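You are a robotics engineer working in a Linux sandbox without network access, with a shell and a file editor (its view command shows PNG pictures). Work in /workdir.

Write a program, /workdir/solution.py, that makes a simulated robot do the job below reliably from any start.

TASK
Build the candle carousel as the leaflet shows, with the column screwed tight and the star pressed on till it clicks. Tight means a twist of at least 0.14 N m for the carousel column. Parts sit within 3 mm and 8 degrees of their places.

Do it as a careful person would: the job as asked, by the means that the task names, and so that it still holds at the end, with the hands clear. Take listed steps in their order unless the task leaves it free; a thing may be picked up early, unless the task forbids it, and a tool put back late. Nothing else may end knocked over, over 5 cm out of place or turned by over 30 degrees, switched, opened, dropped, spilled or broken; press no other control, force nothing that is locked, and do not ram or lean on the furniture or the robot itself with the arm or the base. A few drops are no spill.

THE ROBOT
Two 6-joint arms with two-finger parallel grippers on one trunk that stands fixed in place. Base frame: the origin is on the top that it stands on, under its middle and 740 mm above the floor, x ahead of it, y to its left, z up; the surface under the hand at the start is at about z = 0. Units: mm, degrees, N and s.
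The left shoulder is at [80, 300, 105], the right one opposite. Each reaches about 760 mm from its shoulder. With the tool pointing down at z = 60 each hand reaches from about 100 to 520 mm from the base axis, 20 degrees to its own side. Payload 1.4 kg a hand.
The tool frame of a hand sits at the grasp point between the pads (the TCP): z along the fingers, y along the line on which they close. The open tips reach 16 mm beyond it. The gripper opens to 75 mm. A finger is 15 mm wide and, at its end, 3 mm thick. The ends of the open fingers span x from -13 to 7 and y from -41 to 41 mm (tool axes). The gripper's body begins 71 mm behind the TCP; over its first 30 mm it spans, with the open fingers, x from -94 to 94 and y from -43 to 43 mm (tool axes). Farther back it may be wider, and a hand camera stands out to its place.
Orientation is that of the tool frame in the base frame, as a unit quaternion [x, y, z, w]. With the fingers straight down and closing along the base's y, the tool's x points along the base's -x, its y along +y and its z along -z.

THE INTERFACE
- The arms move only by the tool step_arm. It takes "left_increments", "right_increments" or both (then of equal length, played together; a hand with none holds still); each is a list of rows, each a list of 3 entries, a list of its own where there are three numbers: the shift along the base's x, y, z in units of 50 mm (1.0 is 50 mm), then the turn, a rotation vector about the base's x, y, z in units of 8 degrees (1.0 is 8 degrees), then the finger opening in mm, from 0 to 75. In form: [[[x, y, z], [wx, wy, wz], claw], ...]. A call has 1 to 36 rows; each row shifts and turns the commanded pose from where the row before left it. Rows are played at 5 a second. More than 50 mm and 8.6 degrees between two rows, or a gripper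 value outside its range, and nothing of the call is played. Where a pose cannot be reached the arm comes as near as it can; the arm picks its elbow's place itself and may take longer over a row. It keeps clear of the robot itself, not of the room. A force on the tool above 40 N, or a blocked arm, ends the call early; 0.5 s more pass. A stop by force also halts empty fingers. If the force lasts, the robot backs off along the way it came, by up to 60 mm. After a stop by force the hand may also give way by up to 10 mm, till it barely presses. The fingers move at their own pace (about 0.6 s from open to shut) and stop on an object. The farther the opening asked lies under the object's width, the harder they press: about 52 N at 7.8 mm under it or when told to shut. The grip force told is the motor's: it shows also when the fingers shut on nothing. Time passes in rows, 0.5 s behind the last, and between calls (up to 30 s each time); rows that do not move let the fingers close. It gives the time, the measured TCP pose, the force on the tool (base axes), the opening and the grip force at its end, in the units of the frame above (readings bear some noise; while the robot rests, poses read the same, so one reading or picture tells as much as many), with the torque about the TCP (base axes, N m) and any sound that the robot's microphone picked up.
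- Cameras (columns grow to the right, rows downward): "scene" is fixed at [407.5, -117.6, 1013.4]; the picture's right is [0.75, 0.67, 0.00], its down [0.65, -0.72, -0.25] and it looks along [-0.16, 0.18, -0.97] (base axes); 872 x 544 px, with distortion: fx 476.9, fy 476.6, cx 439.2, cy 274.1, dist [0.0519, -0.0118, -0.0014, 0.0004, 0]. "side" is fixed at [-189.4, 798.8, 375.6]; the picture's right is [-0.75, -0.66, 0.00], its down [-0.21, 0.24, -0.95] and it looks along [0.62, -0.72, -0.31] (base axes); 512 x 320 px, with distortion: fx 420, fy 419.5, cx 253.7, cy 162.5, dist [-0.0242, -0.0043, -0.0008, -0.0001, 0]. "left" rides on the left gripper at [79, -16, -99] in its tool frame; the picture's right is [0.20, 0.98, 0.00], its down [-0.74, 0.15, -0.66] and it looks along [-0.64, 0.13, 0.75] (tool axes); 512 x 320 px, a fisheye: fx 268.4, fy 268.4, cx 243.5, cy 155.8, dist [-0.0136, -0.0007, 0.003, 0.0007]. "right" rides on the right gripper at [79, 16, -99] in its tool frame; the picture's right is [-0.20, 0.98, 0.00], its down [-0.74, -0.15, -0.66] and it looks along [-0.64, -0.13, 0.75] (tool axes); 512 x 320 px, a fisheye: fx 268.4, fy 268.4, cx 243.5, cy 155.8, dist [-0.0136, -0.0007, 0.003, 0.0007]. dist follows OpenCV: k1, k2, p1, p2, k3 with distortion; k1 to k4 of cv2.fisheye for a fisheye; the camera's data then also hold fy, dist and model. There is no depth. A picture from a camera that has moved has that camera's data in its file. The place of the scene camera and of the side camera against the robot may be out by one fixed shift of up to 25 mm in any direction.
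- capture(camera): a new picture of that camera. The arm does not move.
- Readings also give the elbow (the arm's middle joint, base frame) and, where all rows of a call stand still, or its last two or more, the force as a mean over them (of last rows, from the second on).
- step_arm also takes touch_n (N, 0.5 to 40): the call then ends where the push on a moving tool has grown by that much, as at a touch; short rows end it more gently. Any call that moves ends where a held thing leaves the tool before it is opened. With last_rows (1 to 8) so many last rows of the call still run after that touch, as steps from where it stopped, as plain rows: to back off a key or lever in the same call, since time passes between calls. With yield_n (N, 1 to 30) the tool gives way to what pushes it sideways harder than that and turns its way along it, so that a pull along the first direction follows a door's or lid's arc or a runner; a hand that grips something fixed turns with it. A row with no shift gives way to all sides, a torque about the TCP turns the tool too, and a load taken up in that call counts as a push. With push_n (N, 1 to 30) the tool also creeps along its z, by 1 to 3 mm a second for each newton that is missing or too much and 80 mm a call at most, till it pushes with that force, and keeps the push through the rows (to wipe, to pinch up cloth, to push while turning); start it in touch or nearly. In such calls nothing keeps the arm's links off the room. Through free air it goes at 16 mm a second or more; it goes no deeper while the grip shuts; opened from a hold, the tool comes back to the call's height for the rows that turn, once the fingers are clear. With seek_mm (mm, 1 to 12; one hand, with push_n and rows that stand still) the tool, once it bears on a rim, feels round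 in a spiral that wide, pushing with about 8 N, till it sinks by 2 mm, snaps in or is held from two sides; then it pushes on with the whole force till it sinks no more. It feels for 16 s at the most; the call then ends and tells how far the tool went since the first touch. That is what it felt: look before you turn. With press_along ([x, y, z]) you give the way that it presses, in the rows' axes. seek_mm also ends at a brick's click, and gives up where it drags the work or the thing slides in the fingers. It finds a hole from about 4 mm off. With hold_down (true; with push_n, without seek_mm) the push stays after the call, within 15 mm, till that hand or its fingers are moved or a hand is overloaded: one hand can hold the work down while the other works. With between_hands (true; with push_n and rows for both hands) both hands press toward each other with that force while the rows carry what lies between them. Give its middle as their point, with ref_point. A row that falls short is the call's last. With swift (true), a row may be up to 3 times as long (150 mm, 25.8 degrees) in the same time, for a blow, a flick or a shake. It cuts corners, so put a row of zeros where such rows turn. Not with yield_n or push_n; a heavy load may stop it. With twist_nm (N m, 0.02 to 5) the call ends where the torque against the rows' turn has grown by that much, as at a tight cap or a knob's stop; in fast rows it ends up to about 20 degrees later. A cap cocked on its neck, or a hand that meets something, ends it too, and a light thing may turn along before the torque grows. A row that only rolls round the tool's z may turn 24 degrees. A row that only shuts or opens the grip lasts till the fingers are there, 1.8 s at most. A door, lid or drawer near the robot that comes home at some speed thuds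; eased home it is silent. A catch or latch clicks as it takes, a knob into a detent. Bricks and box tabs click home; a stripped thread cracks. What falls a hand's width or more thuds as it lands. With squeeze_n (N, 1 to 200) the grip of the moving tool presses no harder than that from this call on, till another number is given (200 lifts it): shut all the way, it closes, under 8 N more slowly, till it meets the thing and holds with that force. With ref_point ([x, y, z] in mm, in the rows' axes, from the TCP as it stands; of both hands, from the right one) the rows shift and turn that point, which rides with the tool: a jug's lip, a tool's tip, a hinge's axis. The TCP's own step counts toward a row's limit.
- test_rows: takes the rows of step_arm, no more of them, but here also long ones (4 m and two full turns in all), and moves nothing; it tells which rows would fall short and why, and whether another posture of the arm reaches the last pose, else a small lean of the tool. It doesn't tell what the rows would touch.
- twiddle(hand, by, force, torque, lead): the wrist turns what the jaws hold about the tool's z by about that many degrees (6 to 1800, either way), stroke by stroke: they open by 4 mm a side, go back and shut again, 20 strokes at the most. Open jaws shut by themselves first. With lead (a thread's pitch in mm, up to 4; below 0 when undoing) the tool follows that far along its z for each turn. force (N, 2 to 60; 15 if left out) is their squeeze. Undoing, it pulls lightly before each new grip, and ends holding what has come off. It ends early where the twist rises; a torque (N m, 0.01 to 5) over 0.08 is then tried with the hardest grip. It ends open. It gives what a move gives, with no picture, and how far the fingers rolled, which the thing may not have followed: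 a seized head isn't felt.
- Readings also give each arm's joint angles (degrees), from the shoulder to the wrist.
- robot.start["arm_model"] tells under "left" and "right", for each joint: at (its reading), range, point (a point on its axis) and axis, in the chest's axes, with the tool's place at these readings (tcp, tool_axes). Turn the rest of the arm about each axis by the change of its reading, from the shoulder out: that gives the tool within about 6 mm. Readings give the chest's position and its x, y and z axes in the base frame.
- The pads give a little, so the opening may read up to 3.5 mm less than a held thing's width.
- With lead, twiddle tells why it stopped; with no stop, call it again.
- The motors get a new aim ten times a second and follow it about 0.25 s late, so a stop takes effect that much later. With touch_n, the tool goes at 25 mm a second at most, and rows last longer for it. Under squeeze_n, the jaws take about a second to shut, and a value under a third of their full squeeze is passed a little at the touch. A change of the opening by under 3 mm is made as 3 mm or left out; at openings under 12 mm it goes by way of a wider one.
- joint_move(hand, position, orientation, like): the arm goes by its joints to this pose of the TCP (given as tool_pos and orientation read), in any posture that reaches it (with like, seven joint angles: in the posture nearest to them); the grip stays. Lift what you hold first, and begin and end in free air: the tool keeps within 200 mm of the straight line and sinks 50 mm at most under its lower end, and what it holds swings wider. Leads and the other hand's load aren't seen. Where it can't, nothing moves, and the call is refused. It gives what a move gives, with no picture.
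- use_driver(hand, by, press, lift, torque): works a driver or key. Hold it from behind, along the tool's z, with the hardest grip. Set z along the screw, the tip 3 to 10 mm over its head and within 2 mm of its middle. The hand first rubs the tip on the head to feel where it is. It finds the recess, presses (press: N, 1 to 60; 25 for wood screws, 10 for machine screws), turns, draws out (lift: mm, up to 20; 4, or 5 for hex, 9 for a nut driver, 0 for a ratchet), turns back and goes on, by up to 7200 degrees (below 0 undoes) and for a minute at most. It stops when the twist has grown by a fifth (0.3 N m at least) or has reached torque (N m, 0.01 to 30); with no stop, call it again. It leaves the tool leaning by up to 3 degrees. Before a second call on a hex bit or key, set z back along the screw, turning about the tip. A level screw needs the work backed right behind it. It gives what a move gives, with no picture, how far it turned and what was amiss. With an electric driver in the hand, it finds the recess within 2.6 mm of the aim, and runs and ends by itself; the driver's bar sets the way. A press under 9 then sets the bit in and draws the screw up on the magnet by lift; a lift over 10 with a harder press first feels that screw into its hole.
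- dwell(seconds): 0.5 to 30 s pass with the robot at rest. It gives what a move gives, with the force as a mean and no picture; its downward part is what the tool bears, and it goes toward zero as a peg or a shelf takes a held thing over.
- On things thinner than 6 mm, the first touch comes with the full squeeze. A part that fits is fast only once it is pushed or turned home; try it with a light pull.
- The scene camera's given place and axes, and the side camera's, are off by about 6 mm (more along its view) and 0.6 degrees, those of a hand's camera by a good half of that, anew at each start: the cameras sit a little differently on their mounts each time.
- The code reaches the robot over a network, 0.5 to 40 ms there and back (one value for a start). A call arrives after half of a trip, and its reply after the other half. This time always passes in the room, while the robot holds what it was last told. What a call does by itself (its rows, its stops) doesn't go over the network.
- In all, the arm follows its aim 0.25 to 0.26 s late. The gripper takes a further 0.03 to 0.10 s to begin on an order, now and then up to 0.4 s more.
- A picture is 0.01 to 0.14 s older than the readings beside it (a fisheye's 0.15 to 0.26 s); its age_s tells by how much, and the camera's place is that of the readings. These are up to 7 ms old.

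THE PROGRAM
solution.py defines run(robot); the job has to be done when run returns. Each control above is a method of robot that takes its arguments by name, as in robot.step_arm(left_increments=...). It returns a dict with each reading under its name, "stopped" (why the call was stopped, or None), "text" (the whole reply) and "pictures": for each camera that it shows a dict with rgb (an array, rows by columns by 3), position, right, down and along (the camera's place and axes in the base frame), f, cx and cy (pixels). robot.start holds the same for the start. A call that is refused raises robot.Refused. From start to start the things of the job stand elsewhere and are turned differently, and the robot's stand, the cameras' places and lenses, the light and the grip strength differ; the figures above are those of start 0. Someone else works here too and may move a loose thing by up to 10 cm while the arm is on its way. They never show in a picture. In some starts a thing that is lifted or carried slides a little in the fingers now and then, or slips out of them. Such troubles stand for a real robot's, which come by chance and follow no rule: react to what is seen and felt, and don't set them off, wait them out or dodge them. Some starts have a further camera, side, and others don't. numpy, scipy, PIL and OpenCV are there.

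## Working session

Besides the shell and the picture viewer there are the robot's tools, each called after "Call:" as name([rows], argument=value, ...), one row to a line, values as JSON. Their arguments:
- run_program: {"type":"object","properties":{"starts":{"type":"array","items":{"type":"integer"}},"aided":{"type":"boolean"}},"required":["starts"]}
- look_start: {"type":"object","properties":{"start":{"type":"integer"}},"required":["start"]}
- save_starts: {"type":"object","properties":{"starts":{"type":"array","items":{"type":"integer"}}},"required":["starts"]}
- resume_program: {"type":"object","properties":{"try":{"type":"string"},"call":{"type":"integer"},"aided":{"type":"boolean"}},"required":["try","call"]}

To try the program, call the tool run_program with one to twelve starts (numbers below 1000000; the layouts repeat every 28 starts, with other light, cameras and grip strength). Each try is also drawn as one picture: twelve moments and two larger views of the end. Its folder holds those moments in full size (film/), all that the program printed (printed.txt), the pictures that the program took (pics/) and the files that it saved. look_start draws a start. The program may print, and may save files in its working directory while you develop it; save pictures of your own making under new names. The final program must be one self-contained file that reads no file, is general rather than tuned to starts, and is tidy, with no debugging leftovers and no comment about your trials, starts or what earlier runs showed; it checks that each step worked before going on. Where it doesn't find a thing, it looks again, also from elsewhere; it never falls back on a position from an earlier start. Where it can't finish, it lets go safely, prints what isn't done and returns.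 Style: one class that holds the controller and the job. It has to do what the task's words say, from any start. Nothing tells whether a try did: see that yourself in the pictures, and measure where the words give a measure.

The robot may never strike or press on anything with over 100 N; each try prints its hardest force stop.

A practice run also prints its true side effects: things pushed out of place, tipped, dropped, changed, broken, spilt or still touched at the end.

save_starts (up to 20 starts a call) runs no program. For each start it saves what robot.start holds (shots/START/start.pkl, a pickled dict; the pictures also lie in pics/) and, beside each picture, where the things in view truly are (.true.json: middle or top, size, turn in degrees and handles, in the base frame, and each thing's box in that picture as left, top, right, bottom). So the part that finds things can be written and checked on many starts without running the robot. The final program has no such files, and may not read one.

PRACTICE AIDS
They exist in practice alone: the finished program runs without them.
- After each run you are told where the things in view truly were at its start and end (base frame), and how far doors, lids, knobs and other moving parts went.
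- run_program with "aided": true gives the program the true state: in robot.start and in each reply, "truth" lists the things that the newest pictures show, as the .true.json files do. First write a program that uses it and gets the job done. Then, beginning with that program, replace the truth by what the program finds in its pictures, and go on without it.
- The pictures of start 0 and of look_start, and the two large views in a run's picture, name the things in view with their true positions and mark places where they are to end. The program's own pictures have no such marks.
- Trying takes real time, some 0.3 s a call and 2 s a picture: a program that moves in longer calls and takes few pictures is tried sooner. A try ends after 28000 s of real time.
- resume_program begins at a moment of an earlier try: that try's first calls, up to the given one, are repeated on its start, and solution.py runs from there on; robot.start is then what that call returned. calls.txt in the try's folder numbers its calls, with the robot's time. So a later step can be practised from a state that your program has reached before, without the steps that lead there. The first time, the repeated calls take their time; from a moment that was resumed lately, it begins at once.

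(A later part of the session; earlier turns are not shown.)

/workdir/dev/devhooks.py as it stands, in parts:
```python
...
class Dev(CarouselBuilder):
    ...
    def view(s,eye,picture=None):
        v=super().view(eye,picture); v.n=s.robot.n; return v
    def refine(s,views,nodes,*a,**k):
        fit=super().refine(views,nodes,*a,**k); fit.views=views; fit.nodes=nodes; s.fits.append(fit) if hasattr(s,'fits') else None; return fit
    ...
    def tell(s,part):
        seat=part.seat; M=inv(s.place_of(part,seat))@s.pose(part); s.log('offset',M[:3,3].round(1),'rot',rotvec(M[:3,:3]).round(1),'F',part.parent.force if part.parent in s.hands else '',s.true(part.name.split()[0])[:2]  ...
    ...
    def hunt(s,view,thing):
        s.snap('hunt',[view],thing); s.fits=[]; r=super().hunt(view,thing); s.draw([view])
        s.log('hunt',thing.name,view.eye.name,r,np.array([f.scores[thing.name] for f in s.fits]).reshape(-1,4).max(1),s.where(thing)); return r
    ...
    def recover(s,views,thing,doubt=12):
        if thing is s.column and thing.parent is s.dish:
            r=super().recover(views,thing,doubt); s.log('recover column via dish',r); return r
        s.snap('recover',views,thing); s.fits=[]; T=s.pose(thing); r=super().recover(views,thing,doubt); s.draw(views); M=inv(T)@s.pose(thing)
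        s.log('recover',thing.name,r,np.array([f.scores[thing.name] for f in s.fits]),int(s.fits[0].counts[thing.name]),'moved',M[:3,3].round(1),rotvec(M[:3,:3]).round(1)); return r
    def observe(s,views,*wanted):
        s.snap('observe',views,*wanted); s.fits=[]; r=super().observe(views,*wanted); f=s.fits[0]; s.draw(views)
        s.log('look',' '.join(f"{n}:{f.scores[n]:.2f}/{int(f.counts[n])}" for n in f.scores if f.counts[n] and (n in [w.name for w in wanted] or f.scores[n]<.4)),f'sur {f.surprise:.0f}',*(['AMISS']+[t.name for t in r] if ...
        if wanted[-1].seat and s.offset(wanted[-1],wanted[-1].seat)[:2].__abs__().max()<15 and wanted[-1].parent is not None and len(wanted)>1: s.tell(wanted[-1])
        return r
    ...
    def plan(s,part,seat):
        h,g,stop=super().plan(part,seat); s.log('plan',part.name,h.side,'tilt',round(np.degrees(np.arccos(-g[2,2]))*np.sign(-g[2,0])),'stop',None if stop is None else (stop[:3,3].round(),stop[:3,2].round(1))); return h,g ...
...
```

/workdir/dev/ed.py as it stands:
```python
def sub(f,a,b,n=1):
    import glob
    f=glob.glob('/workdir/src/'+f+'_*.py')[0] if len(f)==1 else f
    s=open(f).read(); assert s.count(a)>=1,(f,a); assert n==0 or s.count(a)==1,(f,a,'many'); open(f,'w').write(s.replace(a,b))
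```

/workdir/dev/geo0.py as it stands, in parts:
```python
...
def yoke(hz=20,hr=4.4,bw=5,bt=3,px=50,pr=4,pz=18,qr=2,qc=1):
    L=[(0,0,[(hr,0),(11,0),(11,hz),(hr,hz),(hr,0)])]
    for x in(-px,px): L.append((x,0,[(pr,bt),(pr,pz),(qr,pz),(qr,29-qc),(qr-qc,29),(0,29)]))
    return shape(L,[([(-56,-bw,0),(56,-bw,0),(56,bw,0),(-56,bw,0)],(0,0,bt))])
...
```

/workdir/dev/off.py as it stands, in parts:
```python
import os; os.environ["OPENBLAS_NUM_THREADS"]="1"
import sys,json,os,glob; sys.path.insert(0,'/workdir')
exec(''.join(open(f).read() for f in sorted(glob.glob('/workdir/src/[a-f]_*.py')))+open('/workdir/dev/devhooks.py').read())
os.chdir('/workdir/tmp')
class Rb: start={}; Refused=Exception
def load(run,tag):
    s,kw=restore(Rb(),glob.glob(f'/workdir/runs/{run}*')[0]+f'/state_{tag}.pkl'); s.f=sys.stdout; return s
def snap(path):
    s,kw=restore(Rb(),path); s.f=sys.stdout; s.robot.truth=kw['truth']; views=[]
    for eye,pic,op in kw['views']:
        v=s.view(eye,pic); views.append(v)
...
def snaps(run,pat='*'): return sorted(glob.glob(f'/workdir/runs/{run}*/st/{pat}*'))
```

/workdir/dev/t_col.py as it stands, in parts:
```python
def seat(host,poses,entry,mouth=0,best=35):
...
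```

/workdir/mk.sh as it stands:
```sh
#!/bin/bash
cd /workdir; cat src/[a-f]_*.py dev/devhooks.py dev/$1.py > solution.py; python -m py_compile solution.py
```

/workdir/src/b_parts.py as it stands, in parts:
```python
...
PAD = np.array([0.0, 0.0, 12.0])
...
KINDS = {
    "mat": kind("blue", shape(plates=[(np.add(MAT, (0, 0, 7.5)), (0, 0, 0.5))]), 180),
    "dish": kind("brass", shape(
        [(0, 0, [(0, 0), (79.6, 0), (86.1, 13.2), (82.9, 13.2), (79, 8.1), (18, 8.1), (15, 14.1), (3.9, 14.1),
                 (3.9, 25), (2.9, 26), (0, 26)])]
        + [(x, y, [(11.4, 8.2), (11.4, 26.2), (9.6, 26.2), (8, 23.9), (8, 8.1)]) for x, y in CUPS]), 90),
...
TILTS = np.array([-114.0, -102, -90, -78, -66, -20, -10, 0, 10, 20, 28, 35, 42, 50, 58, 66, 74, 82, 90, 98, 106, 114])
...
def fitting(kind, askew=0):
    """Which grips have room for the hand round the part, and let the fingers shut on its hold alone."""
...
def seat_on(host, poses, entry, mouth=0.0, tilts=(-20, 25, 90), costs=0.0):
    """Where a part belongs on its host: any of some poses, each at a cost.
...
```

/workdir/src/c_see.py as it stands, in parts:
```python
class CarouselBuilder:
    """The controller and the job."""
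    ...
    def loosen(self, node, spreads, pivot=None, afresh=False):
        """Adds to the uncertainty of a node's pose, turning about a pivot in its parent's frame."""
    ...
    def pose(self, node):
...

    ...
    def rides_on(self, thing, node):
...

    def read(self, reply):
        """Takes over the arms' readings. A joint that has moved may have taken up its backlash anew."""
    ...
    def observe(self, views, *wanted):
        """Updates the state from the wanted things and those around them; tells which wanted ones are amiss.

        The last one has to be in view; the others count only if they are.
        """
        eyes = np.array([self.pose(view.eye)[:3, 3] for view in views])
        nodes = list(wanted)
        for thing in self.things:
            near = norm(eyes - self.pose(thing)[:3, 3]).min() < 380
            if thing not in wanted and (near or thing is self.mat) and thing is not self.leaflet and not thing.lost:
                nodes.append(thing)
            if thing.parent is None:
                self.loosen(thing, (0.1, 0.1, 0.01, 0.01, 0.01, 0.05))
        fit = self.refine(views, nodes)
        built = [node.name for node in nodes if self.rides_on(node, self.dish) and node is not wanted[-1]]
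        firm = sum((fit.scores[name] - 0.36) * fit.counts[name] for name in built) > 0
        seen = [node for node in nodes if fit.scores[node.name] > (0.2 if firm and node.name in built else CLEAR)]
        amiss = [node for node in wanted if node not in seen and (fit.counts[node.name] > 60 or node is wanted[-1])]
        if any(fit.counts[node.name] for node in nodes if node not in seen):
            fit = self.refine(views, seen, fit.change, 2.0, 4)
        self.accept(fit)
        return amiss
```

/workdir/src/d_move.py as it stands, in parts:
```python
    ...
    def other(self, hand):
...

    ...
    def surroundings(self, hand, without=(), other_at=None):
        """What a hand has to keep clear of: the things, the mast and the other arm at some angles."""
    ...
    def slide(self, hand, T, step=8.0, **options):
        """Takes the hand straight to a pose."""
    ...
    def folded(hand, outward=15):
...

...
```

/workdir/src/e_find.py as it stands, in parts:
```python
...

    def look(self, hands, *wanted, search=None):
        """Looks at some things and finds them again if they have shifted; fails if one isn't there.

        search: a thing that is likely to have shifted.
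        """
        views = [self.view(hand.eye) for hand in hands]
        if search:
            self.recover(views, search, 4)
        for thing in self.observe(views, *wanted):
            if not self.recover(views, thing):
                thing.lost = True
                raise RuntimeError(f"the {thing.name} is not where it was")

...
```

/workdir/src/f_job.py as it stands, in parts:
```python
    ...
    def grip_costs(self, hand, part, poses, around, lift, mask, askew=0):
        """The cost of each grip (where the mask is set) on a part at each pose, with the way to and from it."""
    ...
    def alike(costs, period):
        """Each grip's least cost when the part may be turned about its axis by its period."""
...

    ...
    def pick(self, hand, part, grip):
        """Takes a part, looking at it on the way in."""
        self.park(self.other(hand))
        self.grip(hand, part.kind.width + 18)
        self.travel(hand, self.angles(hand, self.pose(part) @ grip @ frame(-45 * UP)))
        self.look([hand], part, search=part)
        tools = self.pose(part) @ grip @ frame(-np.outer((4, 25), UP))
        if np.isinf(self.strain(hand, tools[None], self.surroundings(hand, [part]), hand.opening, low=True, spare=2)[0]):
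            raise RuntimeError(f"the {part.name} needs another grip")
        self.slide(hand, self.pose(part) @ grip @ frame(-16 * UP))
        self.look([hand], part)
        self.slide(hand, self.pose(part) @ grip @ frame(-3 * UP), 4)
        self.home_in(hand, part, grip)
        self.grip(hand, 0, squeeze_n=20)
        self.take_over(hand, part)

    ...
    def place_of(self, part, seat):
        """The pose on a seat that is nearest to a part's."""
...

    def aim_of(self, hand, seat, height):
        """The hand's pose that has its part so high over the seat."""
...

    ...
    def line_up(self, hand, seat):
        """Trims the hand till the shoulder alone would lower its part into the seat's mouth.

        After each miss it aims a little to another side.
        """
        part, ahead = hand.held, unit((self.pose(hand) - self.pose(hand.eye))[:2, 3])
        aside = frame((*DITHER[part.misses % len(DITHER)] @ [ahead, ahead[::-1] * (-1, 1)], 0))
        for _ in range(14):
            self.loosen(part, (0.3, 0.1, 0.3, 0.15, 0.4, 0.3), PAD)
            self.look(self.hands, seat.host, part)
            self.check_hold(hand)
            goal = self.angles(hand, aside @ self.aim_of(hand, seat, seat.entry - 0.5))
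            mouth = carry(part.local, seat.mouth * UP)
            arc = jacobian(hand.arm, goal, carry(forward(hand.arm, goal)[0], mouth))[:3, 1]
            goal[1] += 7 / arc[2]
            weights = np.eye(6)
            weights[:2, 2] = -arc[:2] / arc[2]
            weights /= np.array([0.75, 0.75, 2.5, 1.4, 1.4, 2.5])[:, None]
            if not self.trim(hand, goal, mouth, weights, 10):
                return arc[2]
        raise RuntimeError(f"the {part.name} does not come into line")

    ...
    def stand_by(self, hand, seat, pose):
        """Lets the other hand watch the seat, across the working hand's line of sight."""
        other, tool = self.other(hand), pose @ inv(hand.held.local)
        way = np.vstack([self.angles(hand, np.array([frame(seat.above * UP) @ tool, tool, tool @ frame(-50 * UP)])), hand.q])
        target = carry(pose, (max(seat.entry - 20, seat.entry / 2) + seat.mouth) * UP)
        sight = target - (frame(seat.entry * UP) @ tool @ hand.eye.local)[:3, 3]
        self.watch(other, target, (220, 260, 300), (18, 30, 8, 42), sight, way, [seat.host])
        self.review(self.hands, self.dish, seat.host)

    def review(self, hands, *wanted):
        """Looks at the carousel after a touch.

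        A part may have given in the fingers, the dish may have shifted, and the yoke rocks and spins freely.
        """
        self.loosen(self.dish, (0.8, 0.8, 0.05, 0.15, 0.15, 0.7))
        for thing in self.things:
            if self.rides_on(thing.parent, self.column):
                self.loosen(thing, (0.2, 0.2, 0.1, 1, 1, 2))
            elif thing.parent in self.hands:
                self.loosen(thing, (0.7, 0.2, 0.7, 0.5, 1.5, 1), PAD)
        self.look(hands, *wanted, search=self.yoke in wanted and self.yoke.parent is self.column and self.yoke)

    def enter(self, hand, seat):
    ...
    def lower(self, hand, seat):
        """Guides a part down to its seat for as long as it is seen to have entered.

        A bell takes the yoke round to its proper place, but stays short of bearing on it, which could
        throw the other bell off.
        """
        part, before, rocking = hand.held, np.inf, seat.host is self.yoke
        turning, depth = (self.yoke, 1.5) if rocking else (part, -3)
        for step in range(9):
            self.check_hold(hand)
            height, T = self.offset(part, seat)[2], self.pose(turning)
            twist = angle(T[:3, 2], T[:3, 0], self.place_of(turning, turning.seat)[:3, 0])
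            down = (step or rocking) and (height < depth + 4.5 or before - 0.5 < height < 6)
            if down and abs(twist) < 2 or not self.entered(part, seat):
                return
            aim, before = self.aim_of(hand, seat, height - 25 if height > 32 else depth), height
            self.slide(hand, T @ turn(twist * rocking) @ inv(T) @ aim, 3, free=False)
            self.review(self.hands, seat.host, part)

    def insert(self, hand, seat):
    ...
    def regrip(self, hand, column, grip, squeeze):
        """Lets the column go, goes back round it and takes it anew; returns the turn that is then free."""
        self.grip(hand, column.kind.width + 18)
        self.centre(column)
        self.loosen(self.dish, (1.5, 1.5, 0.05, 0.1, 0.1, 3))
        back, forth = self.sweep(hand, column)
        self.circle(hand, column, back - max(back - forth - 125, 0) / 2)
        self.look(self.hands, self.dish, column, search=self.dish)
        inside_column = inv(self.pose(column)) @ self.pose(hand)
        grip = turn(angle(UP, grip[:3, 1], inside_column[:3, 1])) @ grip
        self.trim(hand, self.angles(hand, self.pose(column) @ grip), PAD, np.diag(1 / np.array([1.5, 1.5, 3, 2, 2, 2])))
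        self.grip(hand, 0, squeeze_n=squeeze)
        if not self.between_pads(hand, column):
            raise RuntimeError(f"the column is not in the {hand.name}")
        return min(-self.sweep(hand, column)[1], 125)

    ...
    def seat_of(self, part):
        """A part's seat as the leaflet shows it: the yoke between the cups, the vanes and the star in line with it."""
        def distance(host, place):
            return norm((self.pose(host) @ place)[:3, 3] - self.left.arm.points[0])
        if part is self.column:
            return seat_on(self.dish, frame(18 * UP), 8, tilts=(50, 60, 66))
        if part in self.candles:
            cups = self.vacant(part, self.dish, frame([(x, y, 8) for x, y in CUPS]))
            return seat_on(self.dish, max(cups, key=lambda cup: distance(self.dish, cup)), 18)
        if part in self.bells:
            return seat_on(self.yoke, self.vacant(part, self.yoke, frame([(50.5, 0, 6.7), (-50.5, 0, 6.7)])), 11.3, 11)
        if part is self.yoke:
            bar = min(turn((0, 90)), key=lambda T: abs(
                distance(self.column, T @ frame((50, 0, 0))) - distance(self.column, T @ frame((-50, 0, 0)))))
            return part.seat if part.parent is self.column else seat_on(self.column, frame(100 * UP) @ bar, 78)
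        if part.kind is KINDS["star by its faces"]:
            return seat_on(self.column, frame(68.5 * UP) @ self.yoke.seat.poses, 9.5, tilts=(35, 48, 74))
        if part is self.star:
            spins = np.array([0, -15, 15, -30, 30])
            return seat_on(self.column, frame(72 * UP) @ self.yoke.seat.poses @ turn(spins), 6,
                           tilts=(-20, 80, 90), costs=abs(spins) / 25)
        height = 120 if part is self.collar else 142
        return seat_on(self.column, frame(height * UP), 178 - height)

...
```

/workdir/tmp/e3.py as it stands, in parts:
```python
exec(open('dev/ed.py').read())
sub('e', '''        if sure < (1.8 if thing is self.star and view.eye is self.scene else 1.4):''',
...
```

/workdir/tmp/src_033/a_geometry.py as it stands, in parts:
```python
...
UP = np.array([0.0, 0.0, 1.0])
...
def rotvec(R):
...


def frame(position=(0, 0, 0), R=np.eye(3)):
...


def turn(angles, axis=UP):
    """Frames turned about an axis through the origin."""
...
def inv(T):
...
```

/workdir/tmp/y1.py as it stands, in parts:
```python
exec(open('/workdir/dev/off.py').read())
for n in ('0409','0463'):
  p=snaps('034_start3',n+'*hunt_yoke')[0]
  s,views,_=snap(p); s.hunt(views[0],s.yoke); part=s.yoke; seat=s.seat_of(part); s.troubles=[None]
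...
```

```bash
cd /workdir && cat > tmp/y2.py <<'EOF'
exec(open('/workdir/dev/off.py').read())
p=snaps('034_start3','0463*hunt_yoke')[0]
s,views,_=snap(p); s.hunt(views[0],s.yoke); part=s.yoke; seat=s.seat_of(part); s.troubles=[None]
fit=fitting(part.kind); print('fit',fit.sum())
for bar in (0,90):
  seats=s.pose(seat.host)@frame(100*UP)@turn([bar]); print('bar',bar,np.allclose(seats[0],s.pose(seat.host)@seat.poses[0]),seats[0,:3,0].round(2), seats[0,:3,3].round())
  for hand in s.hands:
    around=s.surroundings(hand,[part],s.folded(s.other(hand)))
    g=s.grip_costs(hand,part,seats,around,seat.above,fit)[0]
    print(hand.side,[(int(TILTS[i]),int(j*15)) for i,j in zip(*np.nonzero(np.isfinite(g)))])
stops=s.stops(part); print(len(stops))
hand=s.left; around=s.surroundings(hand,[part],s.folded(s.other(hand)))
L=s.alike(s.grip_costs(hand,part,stops,around,30,fit),180)
print([(t,a,int(np.isfinite(L[:,list(TILTS).index(t),a//15]).sum())) for t,a in ((66,120),(58,150),(58,135),(50,180))])
EOF
python tmp/y2.py
```

```text
 463     5  hunt yoke left True [0.6  0.4  0.4  0.4  0.62] [ 130. -247.   17.] yaw 94 tilt 28 TRUE ([128.0, -243.0, 18.0], 94.0, 29)
fit 308
bar 0 True [ 0.49  0.87 -0.  ] [288. -66. 122.]
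left [(-78, 0), (-66, 0), (28, 225), (28, 240), (28, 255), (35, 210), (35, 225), (35, 240), (35, 255), (35, 270), (35, 285), (42, 195), (42, 210), (42, 225), (42, 240), (42, 255), (42, 270), (42, 285), (50, 195), (50, 210), (50, 225), (50, 240), (50, 255), (50, 270), (50, 285), (50, 300), (58, 180), (58, 195), (58, 210), (58, 225), (58, 240), (58, 255), (58, 270), (58, 285), (58, 300), (66, 180), (66, 240), (66, 255), (66, 270), (66, 285), (74, 180), (74, 240), (74, 255), (74, 270), (82, 180), (82, 270)]
right [(20, 0), (20, 330), (20, 345), (28, 0), (28, 15), (28, 30), (28, 300), (28, 315), (28, 330), (28, 345), (35, 0), (35, 15), (35, 30), (35, 300), (35, 315), (35, 330), (35, 345), (42, 0), (42, 15), (42, 30), (42, 300), (42, 315), (42, 330), (42, 345), (50, 0), (50, 15), (50, 30), (50, 45), (50, 285), (50, 300), (50, 315), (50, 330), (50, 345), (58, 0), (58, 15), (58, 30), (58, 45), (58, 285), (58, 300), (58, 315), (58, 330), (58, 345), (66, 0), (66, 285), (66, 300)]
bar 90 False [-0.87  0.49  0.  ] [288. -66. 122.]
left [(-66, 270), (28, 135), (28, 150), (28, 165), (35, 120), (35, 135), (35, 150), (35, 165), (35, 180), (35, 195), (42, 105), (42, 120), (42, 135), (42, 150), (42, 165), (42, 180), (42, 195), (50, 105), (50, 120), (50, 135), (50, 150), (50, 165), (50, 180), (50, 195), (50, 210), (58, 90), (58, 105), (58, 120), (58, 135), (58, 150), (58, 165), (58, 180), (58, 195), (58, 210), (66, 90), (66, 105), (66, 120), (66, 180), (74, 90), (74, 105), (74, 120), (74, 180), (82, 90), (82, 105), (82, 120), (82, 180), (90, 105)]
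right [(20, 240), (20, 255), (20, 270), (28, 210), (28, 225), (28, 240), (28, 255), (28, 270), (28, 285), (28, 300), (35, 210), (35, 225), (35, 240), (35, 255), (35, 270), (35, 285), (35, 300), (42, 210), (42, 225), (42, 240), (42, 255), (42, 270), (42, 285), (42, 300), (50, 195), (50, 210), (50, 225), (50, 240), (50, 255), (50, 270), (50, 285), (50, 300), (50, 315), (58, 195), (58, 210), (58, 225), (58, 240), (58, 255), (58, 270), (58, 285), (58, 300), (58, 315), (66, 240), (66, 255), (66, 270), (66, 285), (66, 300), (74, 300), (82, 300)]
100
[(66, 120, 0), (58, 150, 0), (58, 135, 0), (50, 180, 33)]
```

```bash
cd /workdir && cat > tmp/rs.py <<'EOF'
exec(open('/workdir/dev/off.py').read())
import re
def one(p):
    s,views,(th,)=snap(p); s.f=open('/dev/null','w')
    if th.parent not in s.hands: return None
    plain=s.refine(views,[th]); T=s.pose(th); s.fits=[]
    r=CarouselBuilder.recover(s,views,th); M=inv(T)@s.pose(th)
    return f"{p.split('/')[3]} {p.split('/')[-1][:4]} {th.name} views {len(views)} plain {plain.scores[th.name]:.2f}/{plain.counts[th.name]:.0f} -> {np.array([f.scores[th.name] for f in s.fits])} moved {M[:3,3].round(1)} {rotvec(M[:3,:3]).round(1)}"
if __name__=='__main__':
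    from multiprocessing import Pool
    ps=[p for r in ('032','033','034') for p in snaps(r,'*recover_*') if 'dish' not in p]
    with Pool(2) as p:
        for r in p.imap(one,ps,8):
            if r: print(r,flush=True)
EOF
timeout 550 python tmp/rs.py 2>&1 | cut -c1-170 | tail -70
```

```text
032_start0 0530 bell 2 views 1 plain 0.15/135 -> [0.69 0.69 0.69 0.69] moved [ 0.1 -0.  -1.7] [0.9 0.3 0. ]
032_start0 0626 wheel views 1 plain 0.39/413 -> [0.46 0.37 0.45 0.45] moved [ 3.2 -1.4 -1.7] [-0.7  0.3  1.1]
032_start0 0628 wheel views 1 plain 0.39/403 -> [0.55 0.55 0.57 0.56] moved [-0.9  0.6  0.9] [ 0.6 -0.3  0.6]
032_start24 0267 candle 3 views 2 plain 0.34/124 -> [0.5  0.51 0.5  0.5 ] moved [-1.2  2.7  1.6] [ 0.1 -0.4 -0.5]
032_start24 0308 candle 4 views 2 plain 0.36/125 -> [0.54 0.53 0.54 0.51] moved [-0.5  1.7  1.1] [-0.2 -0.6 -0.6]
033_start22 0066 column views 2 plain 0.34/466 -> [0.43 0.45 0.45 0.35] moved [1.9 1.4 1.9] [-0.7  2.6 -1.2]
033_start22 0077 column views 2 plain 0.38/513 -> [0.46 0.45 0.45 0.4 ] moved [ 3.   0.9 -0.2] [ 0.9 -2.2  0.5]
033_start24 0253 candle 3 views 1 plain 0.40/90 -> [0.57 0.61 0.58 0.56] moved [ 3.  -1.9 -0.5] [-0.5 -1.3 -0.9]
033_start24 0261 candle 3 views 2 plain 0.39/124 -> [0.54 0.55 0.55 0.52] moved [-2.4  2.2  2.6] [-0.5 -0.6  0. ]
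033_start24 0294 candle 4 views 1 plain 0.32/88 -> [0.53 0.55 0.54 0.56] moved [ 3.  -2.   0.2] [-1.1 -2.4 -2. ]
033_start24 0505 wheel views 1 plain 0.35/365 -> [0.51 0.53 0.52 0.46] moved [ 0.8 -0.8  0.8] [-0.  -1.5  0.7]
033_start24 0560 star views 1 plain 0.34/78 -> [0.39 0.39 0.39 0.38] moved [ 0.1  0.2 -2. ] [-1.6 -1.4 -0.2]
033_start24 0562 star views 1 plain 0.31/77 -> [0.56 0.56 0.55 0.44] moved [-0.1  1.2  1.2] [2.8 0.6 0.2]
033_start5 0325 candle 4 views 1 plain 0.40/92 -> [0.66 0.66 0.66 0.59] moved [ 2.6 -3.4  0.3] [-2.  -1.4 -0.6]
033_start5 0333 candle 4 views 2 plain 0.38/130 -> [0.38 0.38 0.39 0.36] moved [-0.6  1.1  1.1] [-0.3 -0.  -0. ]
033_start5 0369 candle 4 views 2 plain 0.38/131 -> [0.54 0.55 0.53 0.55] moved [ 2.  -2.3  5.1] [-0.5 -0.7 -0.6]
033_start9 0347 candle 4 views 1 plain 0.18/88 -> [0.47 0.46 0.47 0.46] moved [ 2.5 -3.2  0.6] [-2.7 -1.9  0.6]
033_start9 0734 star views 1 plain 0.36/76 -> [0.61 0.62 0.61 0.5 ] moved [-0.2  0.9  1.3] [3.7 0.3 0.1]
034_start25 0341 candle 2 views 2 plain 0.27/124 -> [0.52 0.52 0.52 0.51] moved [-2.3  1.2  2. ] [ 0.7 -0.4 -0.6]
034_start25 0411 candle 4 views 1 plain 0.40/91 -> [0.34 0.37 0.46 0.35] moved [ 3.3 -1.8 -3.6] [-2.  -3.4 -1.5]
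034_start3 0340 candle 3 views 1 plain 0.38/93 -> [0.68 0.67 0.68 0.67] moved [ 0.5 -1.4 -0.4] [-1.1 -0.2  1.2]
034_start5 0311 candle 3 views 1 plain 0.36/90 -> [0.65 0.65 0.64 0.6 ] moved [ 3.2 -1.7  0.1] [-0.8 -2.1 -1.5]
034_start5 0346 candle 4 views 1 plain 0.38/91 -> [0.64 0.63 0.64 0.62] moved [ 2.9 -4.3 -0.2] [-2.5 -1.6 -0.7]
```

```bash
cd /workdir && cat > tmp/e4.py <<'EOF'
exec(open('dev/ed.py').read())
# lenient column
sub('c', '''        built = [node.name for node in nodes if self.rides_on(node, self.dish) and node is not wanted[-1]]
''', '''        built = [node.name for node in nodes
                 if self.rides_on(node, self.dish) and (node is not wanted[-1] or node is self.column)]
''')
# search lists
sub('e', '''    def look(self, hands, *wanted, search=None):
        """Looks at some things and finds them again if they have shifted; fails if one isn't there.

        search: a thing that is likely to have shifted.
        """
        views = [self.view(hand.eye) for hand in hands]
        if search:
            self.recover(views, search, 4)
''', '''    def look(self, hands, *wanted, search=()):
        """Looks at some things and finds them again if they have shifted; fails if one isn't there.

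        search: things that are likely to have shifted.
        """
        views = [self.view(hand.eye) for hand in hands]
        for thing in search:
            self.recover(views, thing, 4)
''')
sub('f', '''self.look([hand], part, search=part)''', '''self.look([hand], part, search=[part])''')
sub('f', '''column, search=self.dish)''', '''column, search=[self.dish])''')
sub('f', '''    def review(self, hands, *wanted):''', '''    def review(self, hands, *wanted, search=()):''')
sub('f', '''        self.look(hands, *wanted, search=self.yoke in wanted and self.yoke.parent is self.column and self.yoke)
''', '''        spinning = [thing for thing in wanted if thing is self.yoke and thing.parent is self.column]
        self.look(hands, *wanted, search=[*spinning, *search])
''')
sub('f', '''        After each miss it aims a little to another side.
        """''', '''        Only two cameras tell how deep the part sits in the hand, so it is searched for anew at first.
        After each miss it aims a little to another side.
        """''')
sub('f', '''        for _ in range(14):
            self.loosen(part, (0.3, 0.1, 0.3, 0.15, 0.4, 0.3), PAD)
            self.look(self.hands, seat.host, part)
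''', '''        for step in range(14):
            self.loosen(part, (0.3, 0.1, 0.3, 0.15, 0.4, 0.3), PAD)
            self.look(self.hands, seat.host, part, search=[] if step else [part])
''')
sub('f', '''        self.review(self.hands, self.dish, seat.host)

''', '''        self.review(self.hands, self.dish, seat.host, hand.held)

''')
sub('f', '''            aim, before = self.aim_of(hand, seat, height - 25 if height > 32 else depth), height
            self.slide(hand, T @ turn(twist * rocking) @ inv(T) @ aim, 3, free=False)
            self.review(self.hands, seat.host, part)
''', '''            stuck = height > max(before - 1, 6)
            aim, before = self.aim_of(hand, seat, height - 25 if height > 32 else depth), height
            self.slide(hand, T @ turn(twist * rocking) @ inv(T) @ aim, 3, free=False)
            self.review(self.hands, seat.host, part, search=[part] if stuck else [])
''')
sub('f', '''            bar = min(turn((0, 90)), key=lambda T: abs(
                distance(self.column, T @ frame((50, 0, 0))) - distance(self.column, T @ frame((-50, 0, 0)))))
            return part.seat if part.parent is self.column else seat_on(self.column, frame(100 * UP) @ bar, 78)
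        if part.kind is KINDS["star by its faces"]:
            return seat_on(self.column, frame(68.5 * UP) @ self.yoke.seat.poses, 9.5, tilts=(35, 48, 74))
        if part is self.star:
            spins = np.array([0, -15, 15, -30, 30])
            return seat_on(self.column, frame(72 * UP) @ self.yoke.seat.poses @ turn(spins), 6,
                           tilts=(-20, 80, 90), costs=abs(spins) / 25)
''', '''            bars = sorted(frame(100 * UP) @ turn((0, 90)), key=lambda T: abs(
                distance(self.column, T @ frame((50, 0, 0))) - distance(self.column, T @ frame((-50, 0, 0)))))
            return seat_on(self.column, bars, 78, costs=np.array([0, 3]))
        if part is self.star:
            bar = inv(self.pose(self.column)) @ self.place_of(self.yoke, self.yoke.seat)
            if part.kind is KINDS["star by its faces"]:
                return seat_on(self.column, frame(68.5 * UP) @ bar, 9.5, tilts=(35, 48, 74))
            spins = np.array([0, -15, 15, -30, 30])
            return seat_on(self.column, frame(72 * UP) @ bar @ turn(spins), 6, tilts=(-20, 80, 90), costs=abs(spins) / 25)
''')
EOF
python tmp/e4.py; cat dev/plans.py; cat > tmp/y3.py <<'EOF'
exec(open('/workdir/dev/off.py').read())
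for n in ('0409','0463'):
  p=snaps('034_start3',n+'*hunt_yoke')[0]
  s,views,_=snap(p); s.hunt(views[0],s.yoke); part=s.yoke; seat=s.seat_of(part)
  for s.troubles in ([],[None]):
    try: s.plan(part,seat)
    except Exception as e: print(e)
for n in ('0414','0417','0431','0455'):
  s,views,w=snap(snaps('034_start25',n+'*observe*')[0]); th=s.candles[-1]; s.recover(views,th); s.observe(views,s.dish,th); s.tell(th)
EOF
python tmp/y3.py | cut -c1-200
```

```text
exec(open('/workdir/dev/bench.py').read().split("def scene_case")[0])
def one(st):
    start=pickle.load(open(f'/workdir/shots/{st}/start.pkl','rb')); start['truth']=truth_of(st)
    s=Dev(Record(start=start,Refused=Exception)); s.f=open('/dev/null','w'); s.seed(); out=[]
    for h in s.hands: h.q=s.folded(h)
    s.candles.sort(key=lambda c:s.pose(c)[1,3])
    for p in [s.column,*s.candles,s.yoke,*s.bells,s.collar,s.wheel,s.star,s.star]:
        if p is s.star and p.parent: p.kind=KINDS['star by its faces']
        seat=p.seat=s.seat_of(p); t=p.name[:3]+':'
        try:
            s.troubles=[]
            for _ in range(4):
                try: h,g,stop=s.plan(p,seat)
                except RuntimeError: s.troubles=[None]; t+='!'; h,g,stop=s.plan(p,seat)
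                t+=f"{h.side[0]}{round(np.degrees(np.arccos(-g[2,2]))*np.sign(-g[2,0]))}"+(f"~{np.degrees(np.arcsin(g[2,1])):.0f}" if abs(g[2,1])>.01 else '')+('>' if stop is not None else '')
                if stop is None: break
                s.attach(p,None,stop)
            if s.cost>7: t+=f'({s.cost:.0f})'
        except RuntimeError as e: t+='FAIL'
        s.attach(p,seat.host,s.pose(seat.host)@seat.poses[0])
        if p is s.column: p.local=frame(14.3*UP)
        out.append(t)
    return f'{st} '+' '.join(out)
import inspect
src=open('/workdir/src/f_job.py').read(); i=src.index('    def plan('); j=src.index('    def stops(')
exec('class X:\n'+src[i:j].replace('        if np.isinf(costs.min()):','        self.cost=costs.min()\n        if np.isinf(costs.min()):')); CarouselBuilder.plan=X.plan
if __name__=='__main__':
    from multiprocessing import Pool
    with Pool(2) as p:
        for r in p.imap(one,[int(a) for a in sys.argv[1:]] or range(28)): print(r,flush=True)
 409     3  hunt yoke left True [0.51 0.55 0.36 0.34 0.28] [ 127. -249.   14.] yaw 95 tilt 24 TRUE ([128.0, -243.0, 18.0], 94.0, 29)
no grip brings the yoke to its place
 409    24  plan yoke left tilt 66 stop None
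 463    27  hunt yoke left True [0.6  0.4  0.4  0.4  0.62] [ 130. -247.   17.] yaw 94 tilt 28 TRUE ([128.0, -243.0, 18.0], 94.0, 29)
no grip brings the yoke to its place
 463    43  plan yoke left tilt 66 stop None
 414    44  recover candle 4 True [0.53 0.53 0.52 0.41] 139 moved [-4.5  3.5  6.3] [1.  1.6 0.9]
 414    44  look dish:0.57/1238 candle 4:0.53/141 wheel:0.40/104 sur 5
 414    44  offset [-21.4  22.7  96.5] rot [-1.4 -2.4 -0. ] F [-1.  -0.2 -1.1] 
 417    45  recover candle 4 True [0.5  0.5  0.5  0.49] 137 moved [-5.8  4.3  6.1] [1.5 2.5 1.1]
 417    45  look dish:0.58/1287 candle 4:0.49/138 sur 4
 417    45  offset [-6.1  2.4 37.8] rot [ 1.3  2.6 -0. ] F [ 0.8  0.1 -0.3] 
 417    45  offset [-6.1  2.4 37.8] rot [ 1.3  2.6 -0. ] F [ 0.8  0.1 -0.3] 
 431    46  recover candle 4 True [0.51 0.5  0.49 0.45] 131 moved [-7.2  4.8  7.6] [1.  3.  1.6]
 431    46  look dish:0.58/1261 candle 4:0.49/134 sur 4
 431    46  offset [-5.4  5.1 18.9] rot [-0.   2.9  0. ] F [-0.9 -1.   9.3] 
 431    46  offset [-5.4  5.1 18.9] rot [-0.   2.9  0. ] F [-0.9 -1.   9.3] 
 455    46  recover candle 4 True [0.48 0.49 0.5  0.49] 129 moved [-7.6  6.2  7.6] [ 2.9  3.2 -2.5]
 455    47  look dish:0.59/1260 candle 4:0.49/132 sur 3
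 455    47  offset [-5.9  2.3 17.9] rot [ 1.4  2.5 -0. ] F [-1.7  0.5 10.6] 
 455    47  offset [-5.9  2.3 17.9] rot [ 1.4  2.5 -0. ] F [-1.7  0.5 10.6] 
```

```bash
cd /workdir && sed -i "s/s.attach(p,seat.host,s.pose(seat.host)@seat.poses\[0\])/s.attach(p,seat.host,s.pose(seat.host)@seat.poses[int(os.environ.get('BAR',0))*(p is s.yoke)])/" dev/plans.py && BAR=1 timeout 560 python dev/plans.py 2>&1 | cut -d' ' -f1,7- | tr '\n' ';' ; ./mk.sh t_all
```

```text
0 yok:l35 bel:l35 bel:l50 col:l42 whe:r42 sta:l-78>r82 sta:l50;1 yok:l50 bel:r-20 bel:l28 col:r42 whe:r35 sta:l90 sta:l50;2 yok:l35 bel:r28 bel:l35 col:l35 whe:l42 sta:l82 sta:l50;3 yok:l59~-14(15) bel:r20 bel:r20 col:r42 whe:r35 sta:l82 sta:l50;4 yok:l35 bel:l28 bel:r28 col:r50 whe:r35 sta:l82 sta:r50;5 yok:l35 bel:l50 bel:r28 col:l42 whe:l35 sta:l-78>r82 sta:l50;6 yok:l35 bel:l42 bel:r20 col:r42 whe:r28 sta:l82 sta:r50;7 yok:l50 bel:r20 bel:l42 col:l42 whe:r28 sta:l90 sta:l50;8 yok:l35 bel:r28 bel:l35 col:r50 whe:r35 sta:l82 sta:l50;9 yok:l35 bel:l42 bel:r35 col:l42 whe:l35 sta:l106>r82 sta:l50;10 yok:l35 bel:r28 bel:l50 col:r42 whe:r35 sta:l90(8) sta:l50;11 yok:r58 bel:l35 bel:l28 col:l42 whe:r42 sta:l114>r82 sta:l50;12 yok:l35 bel:l42 bel:l42 col:l35 whe:l42 sta:l-78>r82 sta:l50;13 yok:l35 bel:l35 bel:l35 col:l35 whe:r42 sta:l82 sta:l50;14 yok:l35 bel:l28 bel:l35 col:l42 whe:r35 sta:l82 sta:l50;15 yok:l35 bel:l28 bel:l42 col:r50 whe:l42 sta:l-78>r82 sta:l50;16 yok:l35 bel:l35 bel:l42 col:l42 whe:l42 sta:l82 sta:l50;17 yok:r35 bel:r28 bel:r28 col:l42 whe:r35 sta:l-66>r82 sta:l50;18 yok:l35 bel:r28 bel:r35 col:l42 whe:r35 sta:l-66>r82 sta:l50;19 yok:r50 bel:l50 bel:l35 col:l42 whe:l35 sta:l114>r82 sta:l50;20 yok:l35 bel:l35 bel:r42 col:l35 whe:l42 sta:l82 sta:l50;21 yok:l35 bel:l35 bel:r28 col:l42 whe:r35 sta:l-66>r82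 sta:l50;22 yok:l35 bel:l42 bel:r28 col:l42 whe:l35 sta:l114>r82 sta:l50;23 yok:l50 bel:l50 bel:r28 col:l42 whe:r35 sta:l90(8) sta:l50;24 yok:l35 bel:l35 bel:l28 col:r50 whe:l50 sta:l-78>r82 sta:l50;25 yok:l35 bel:l42 bel:l35 col:l42 whe:l42 sta:l-78>r82 sta:l50;26 yok:l50 bel:l42 bel:l28 col:l35 whe:r42 sta:l114>r82 sta:r58;27 yok:l35 bel:l35 bel:l50 col:r50 whe:r35 sta:l-66>r82 sta:l50;
```

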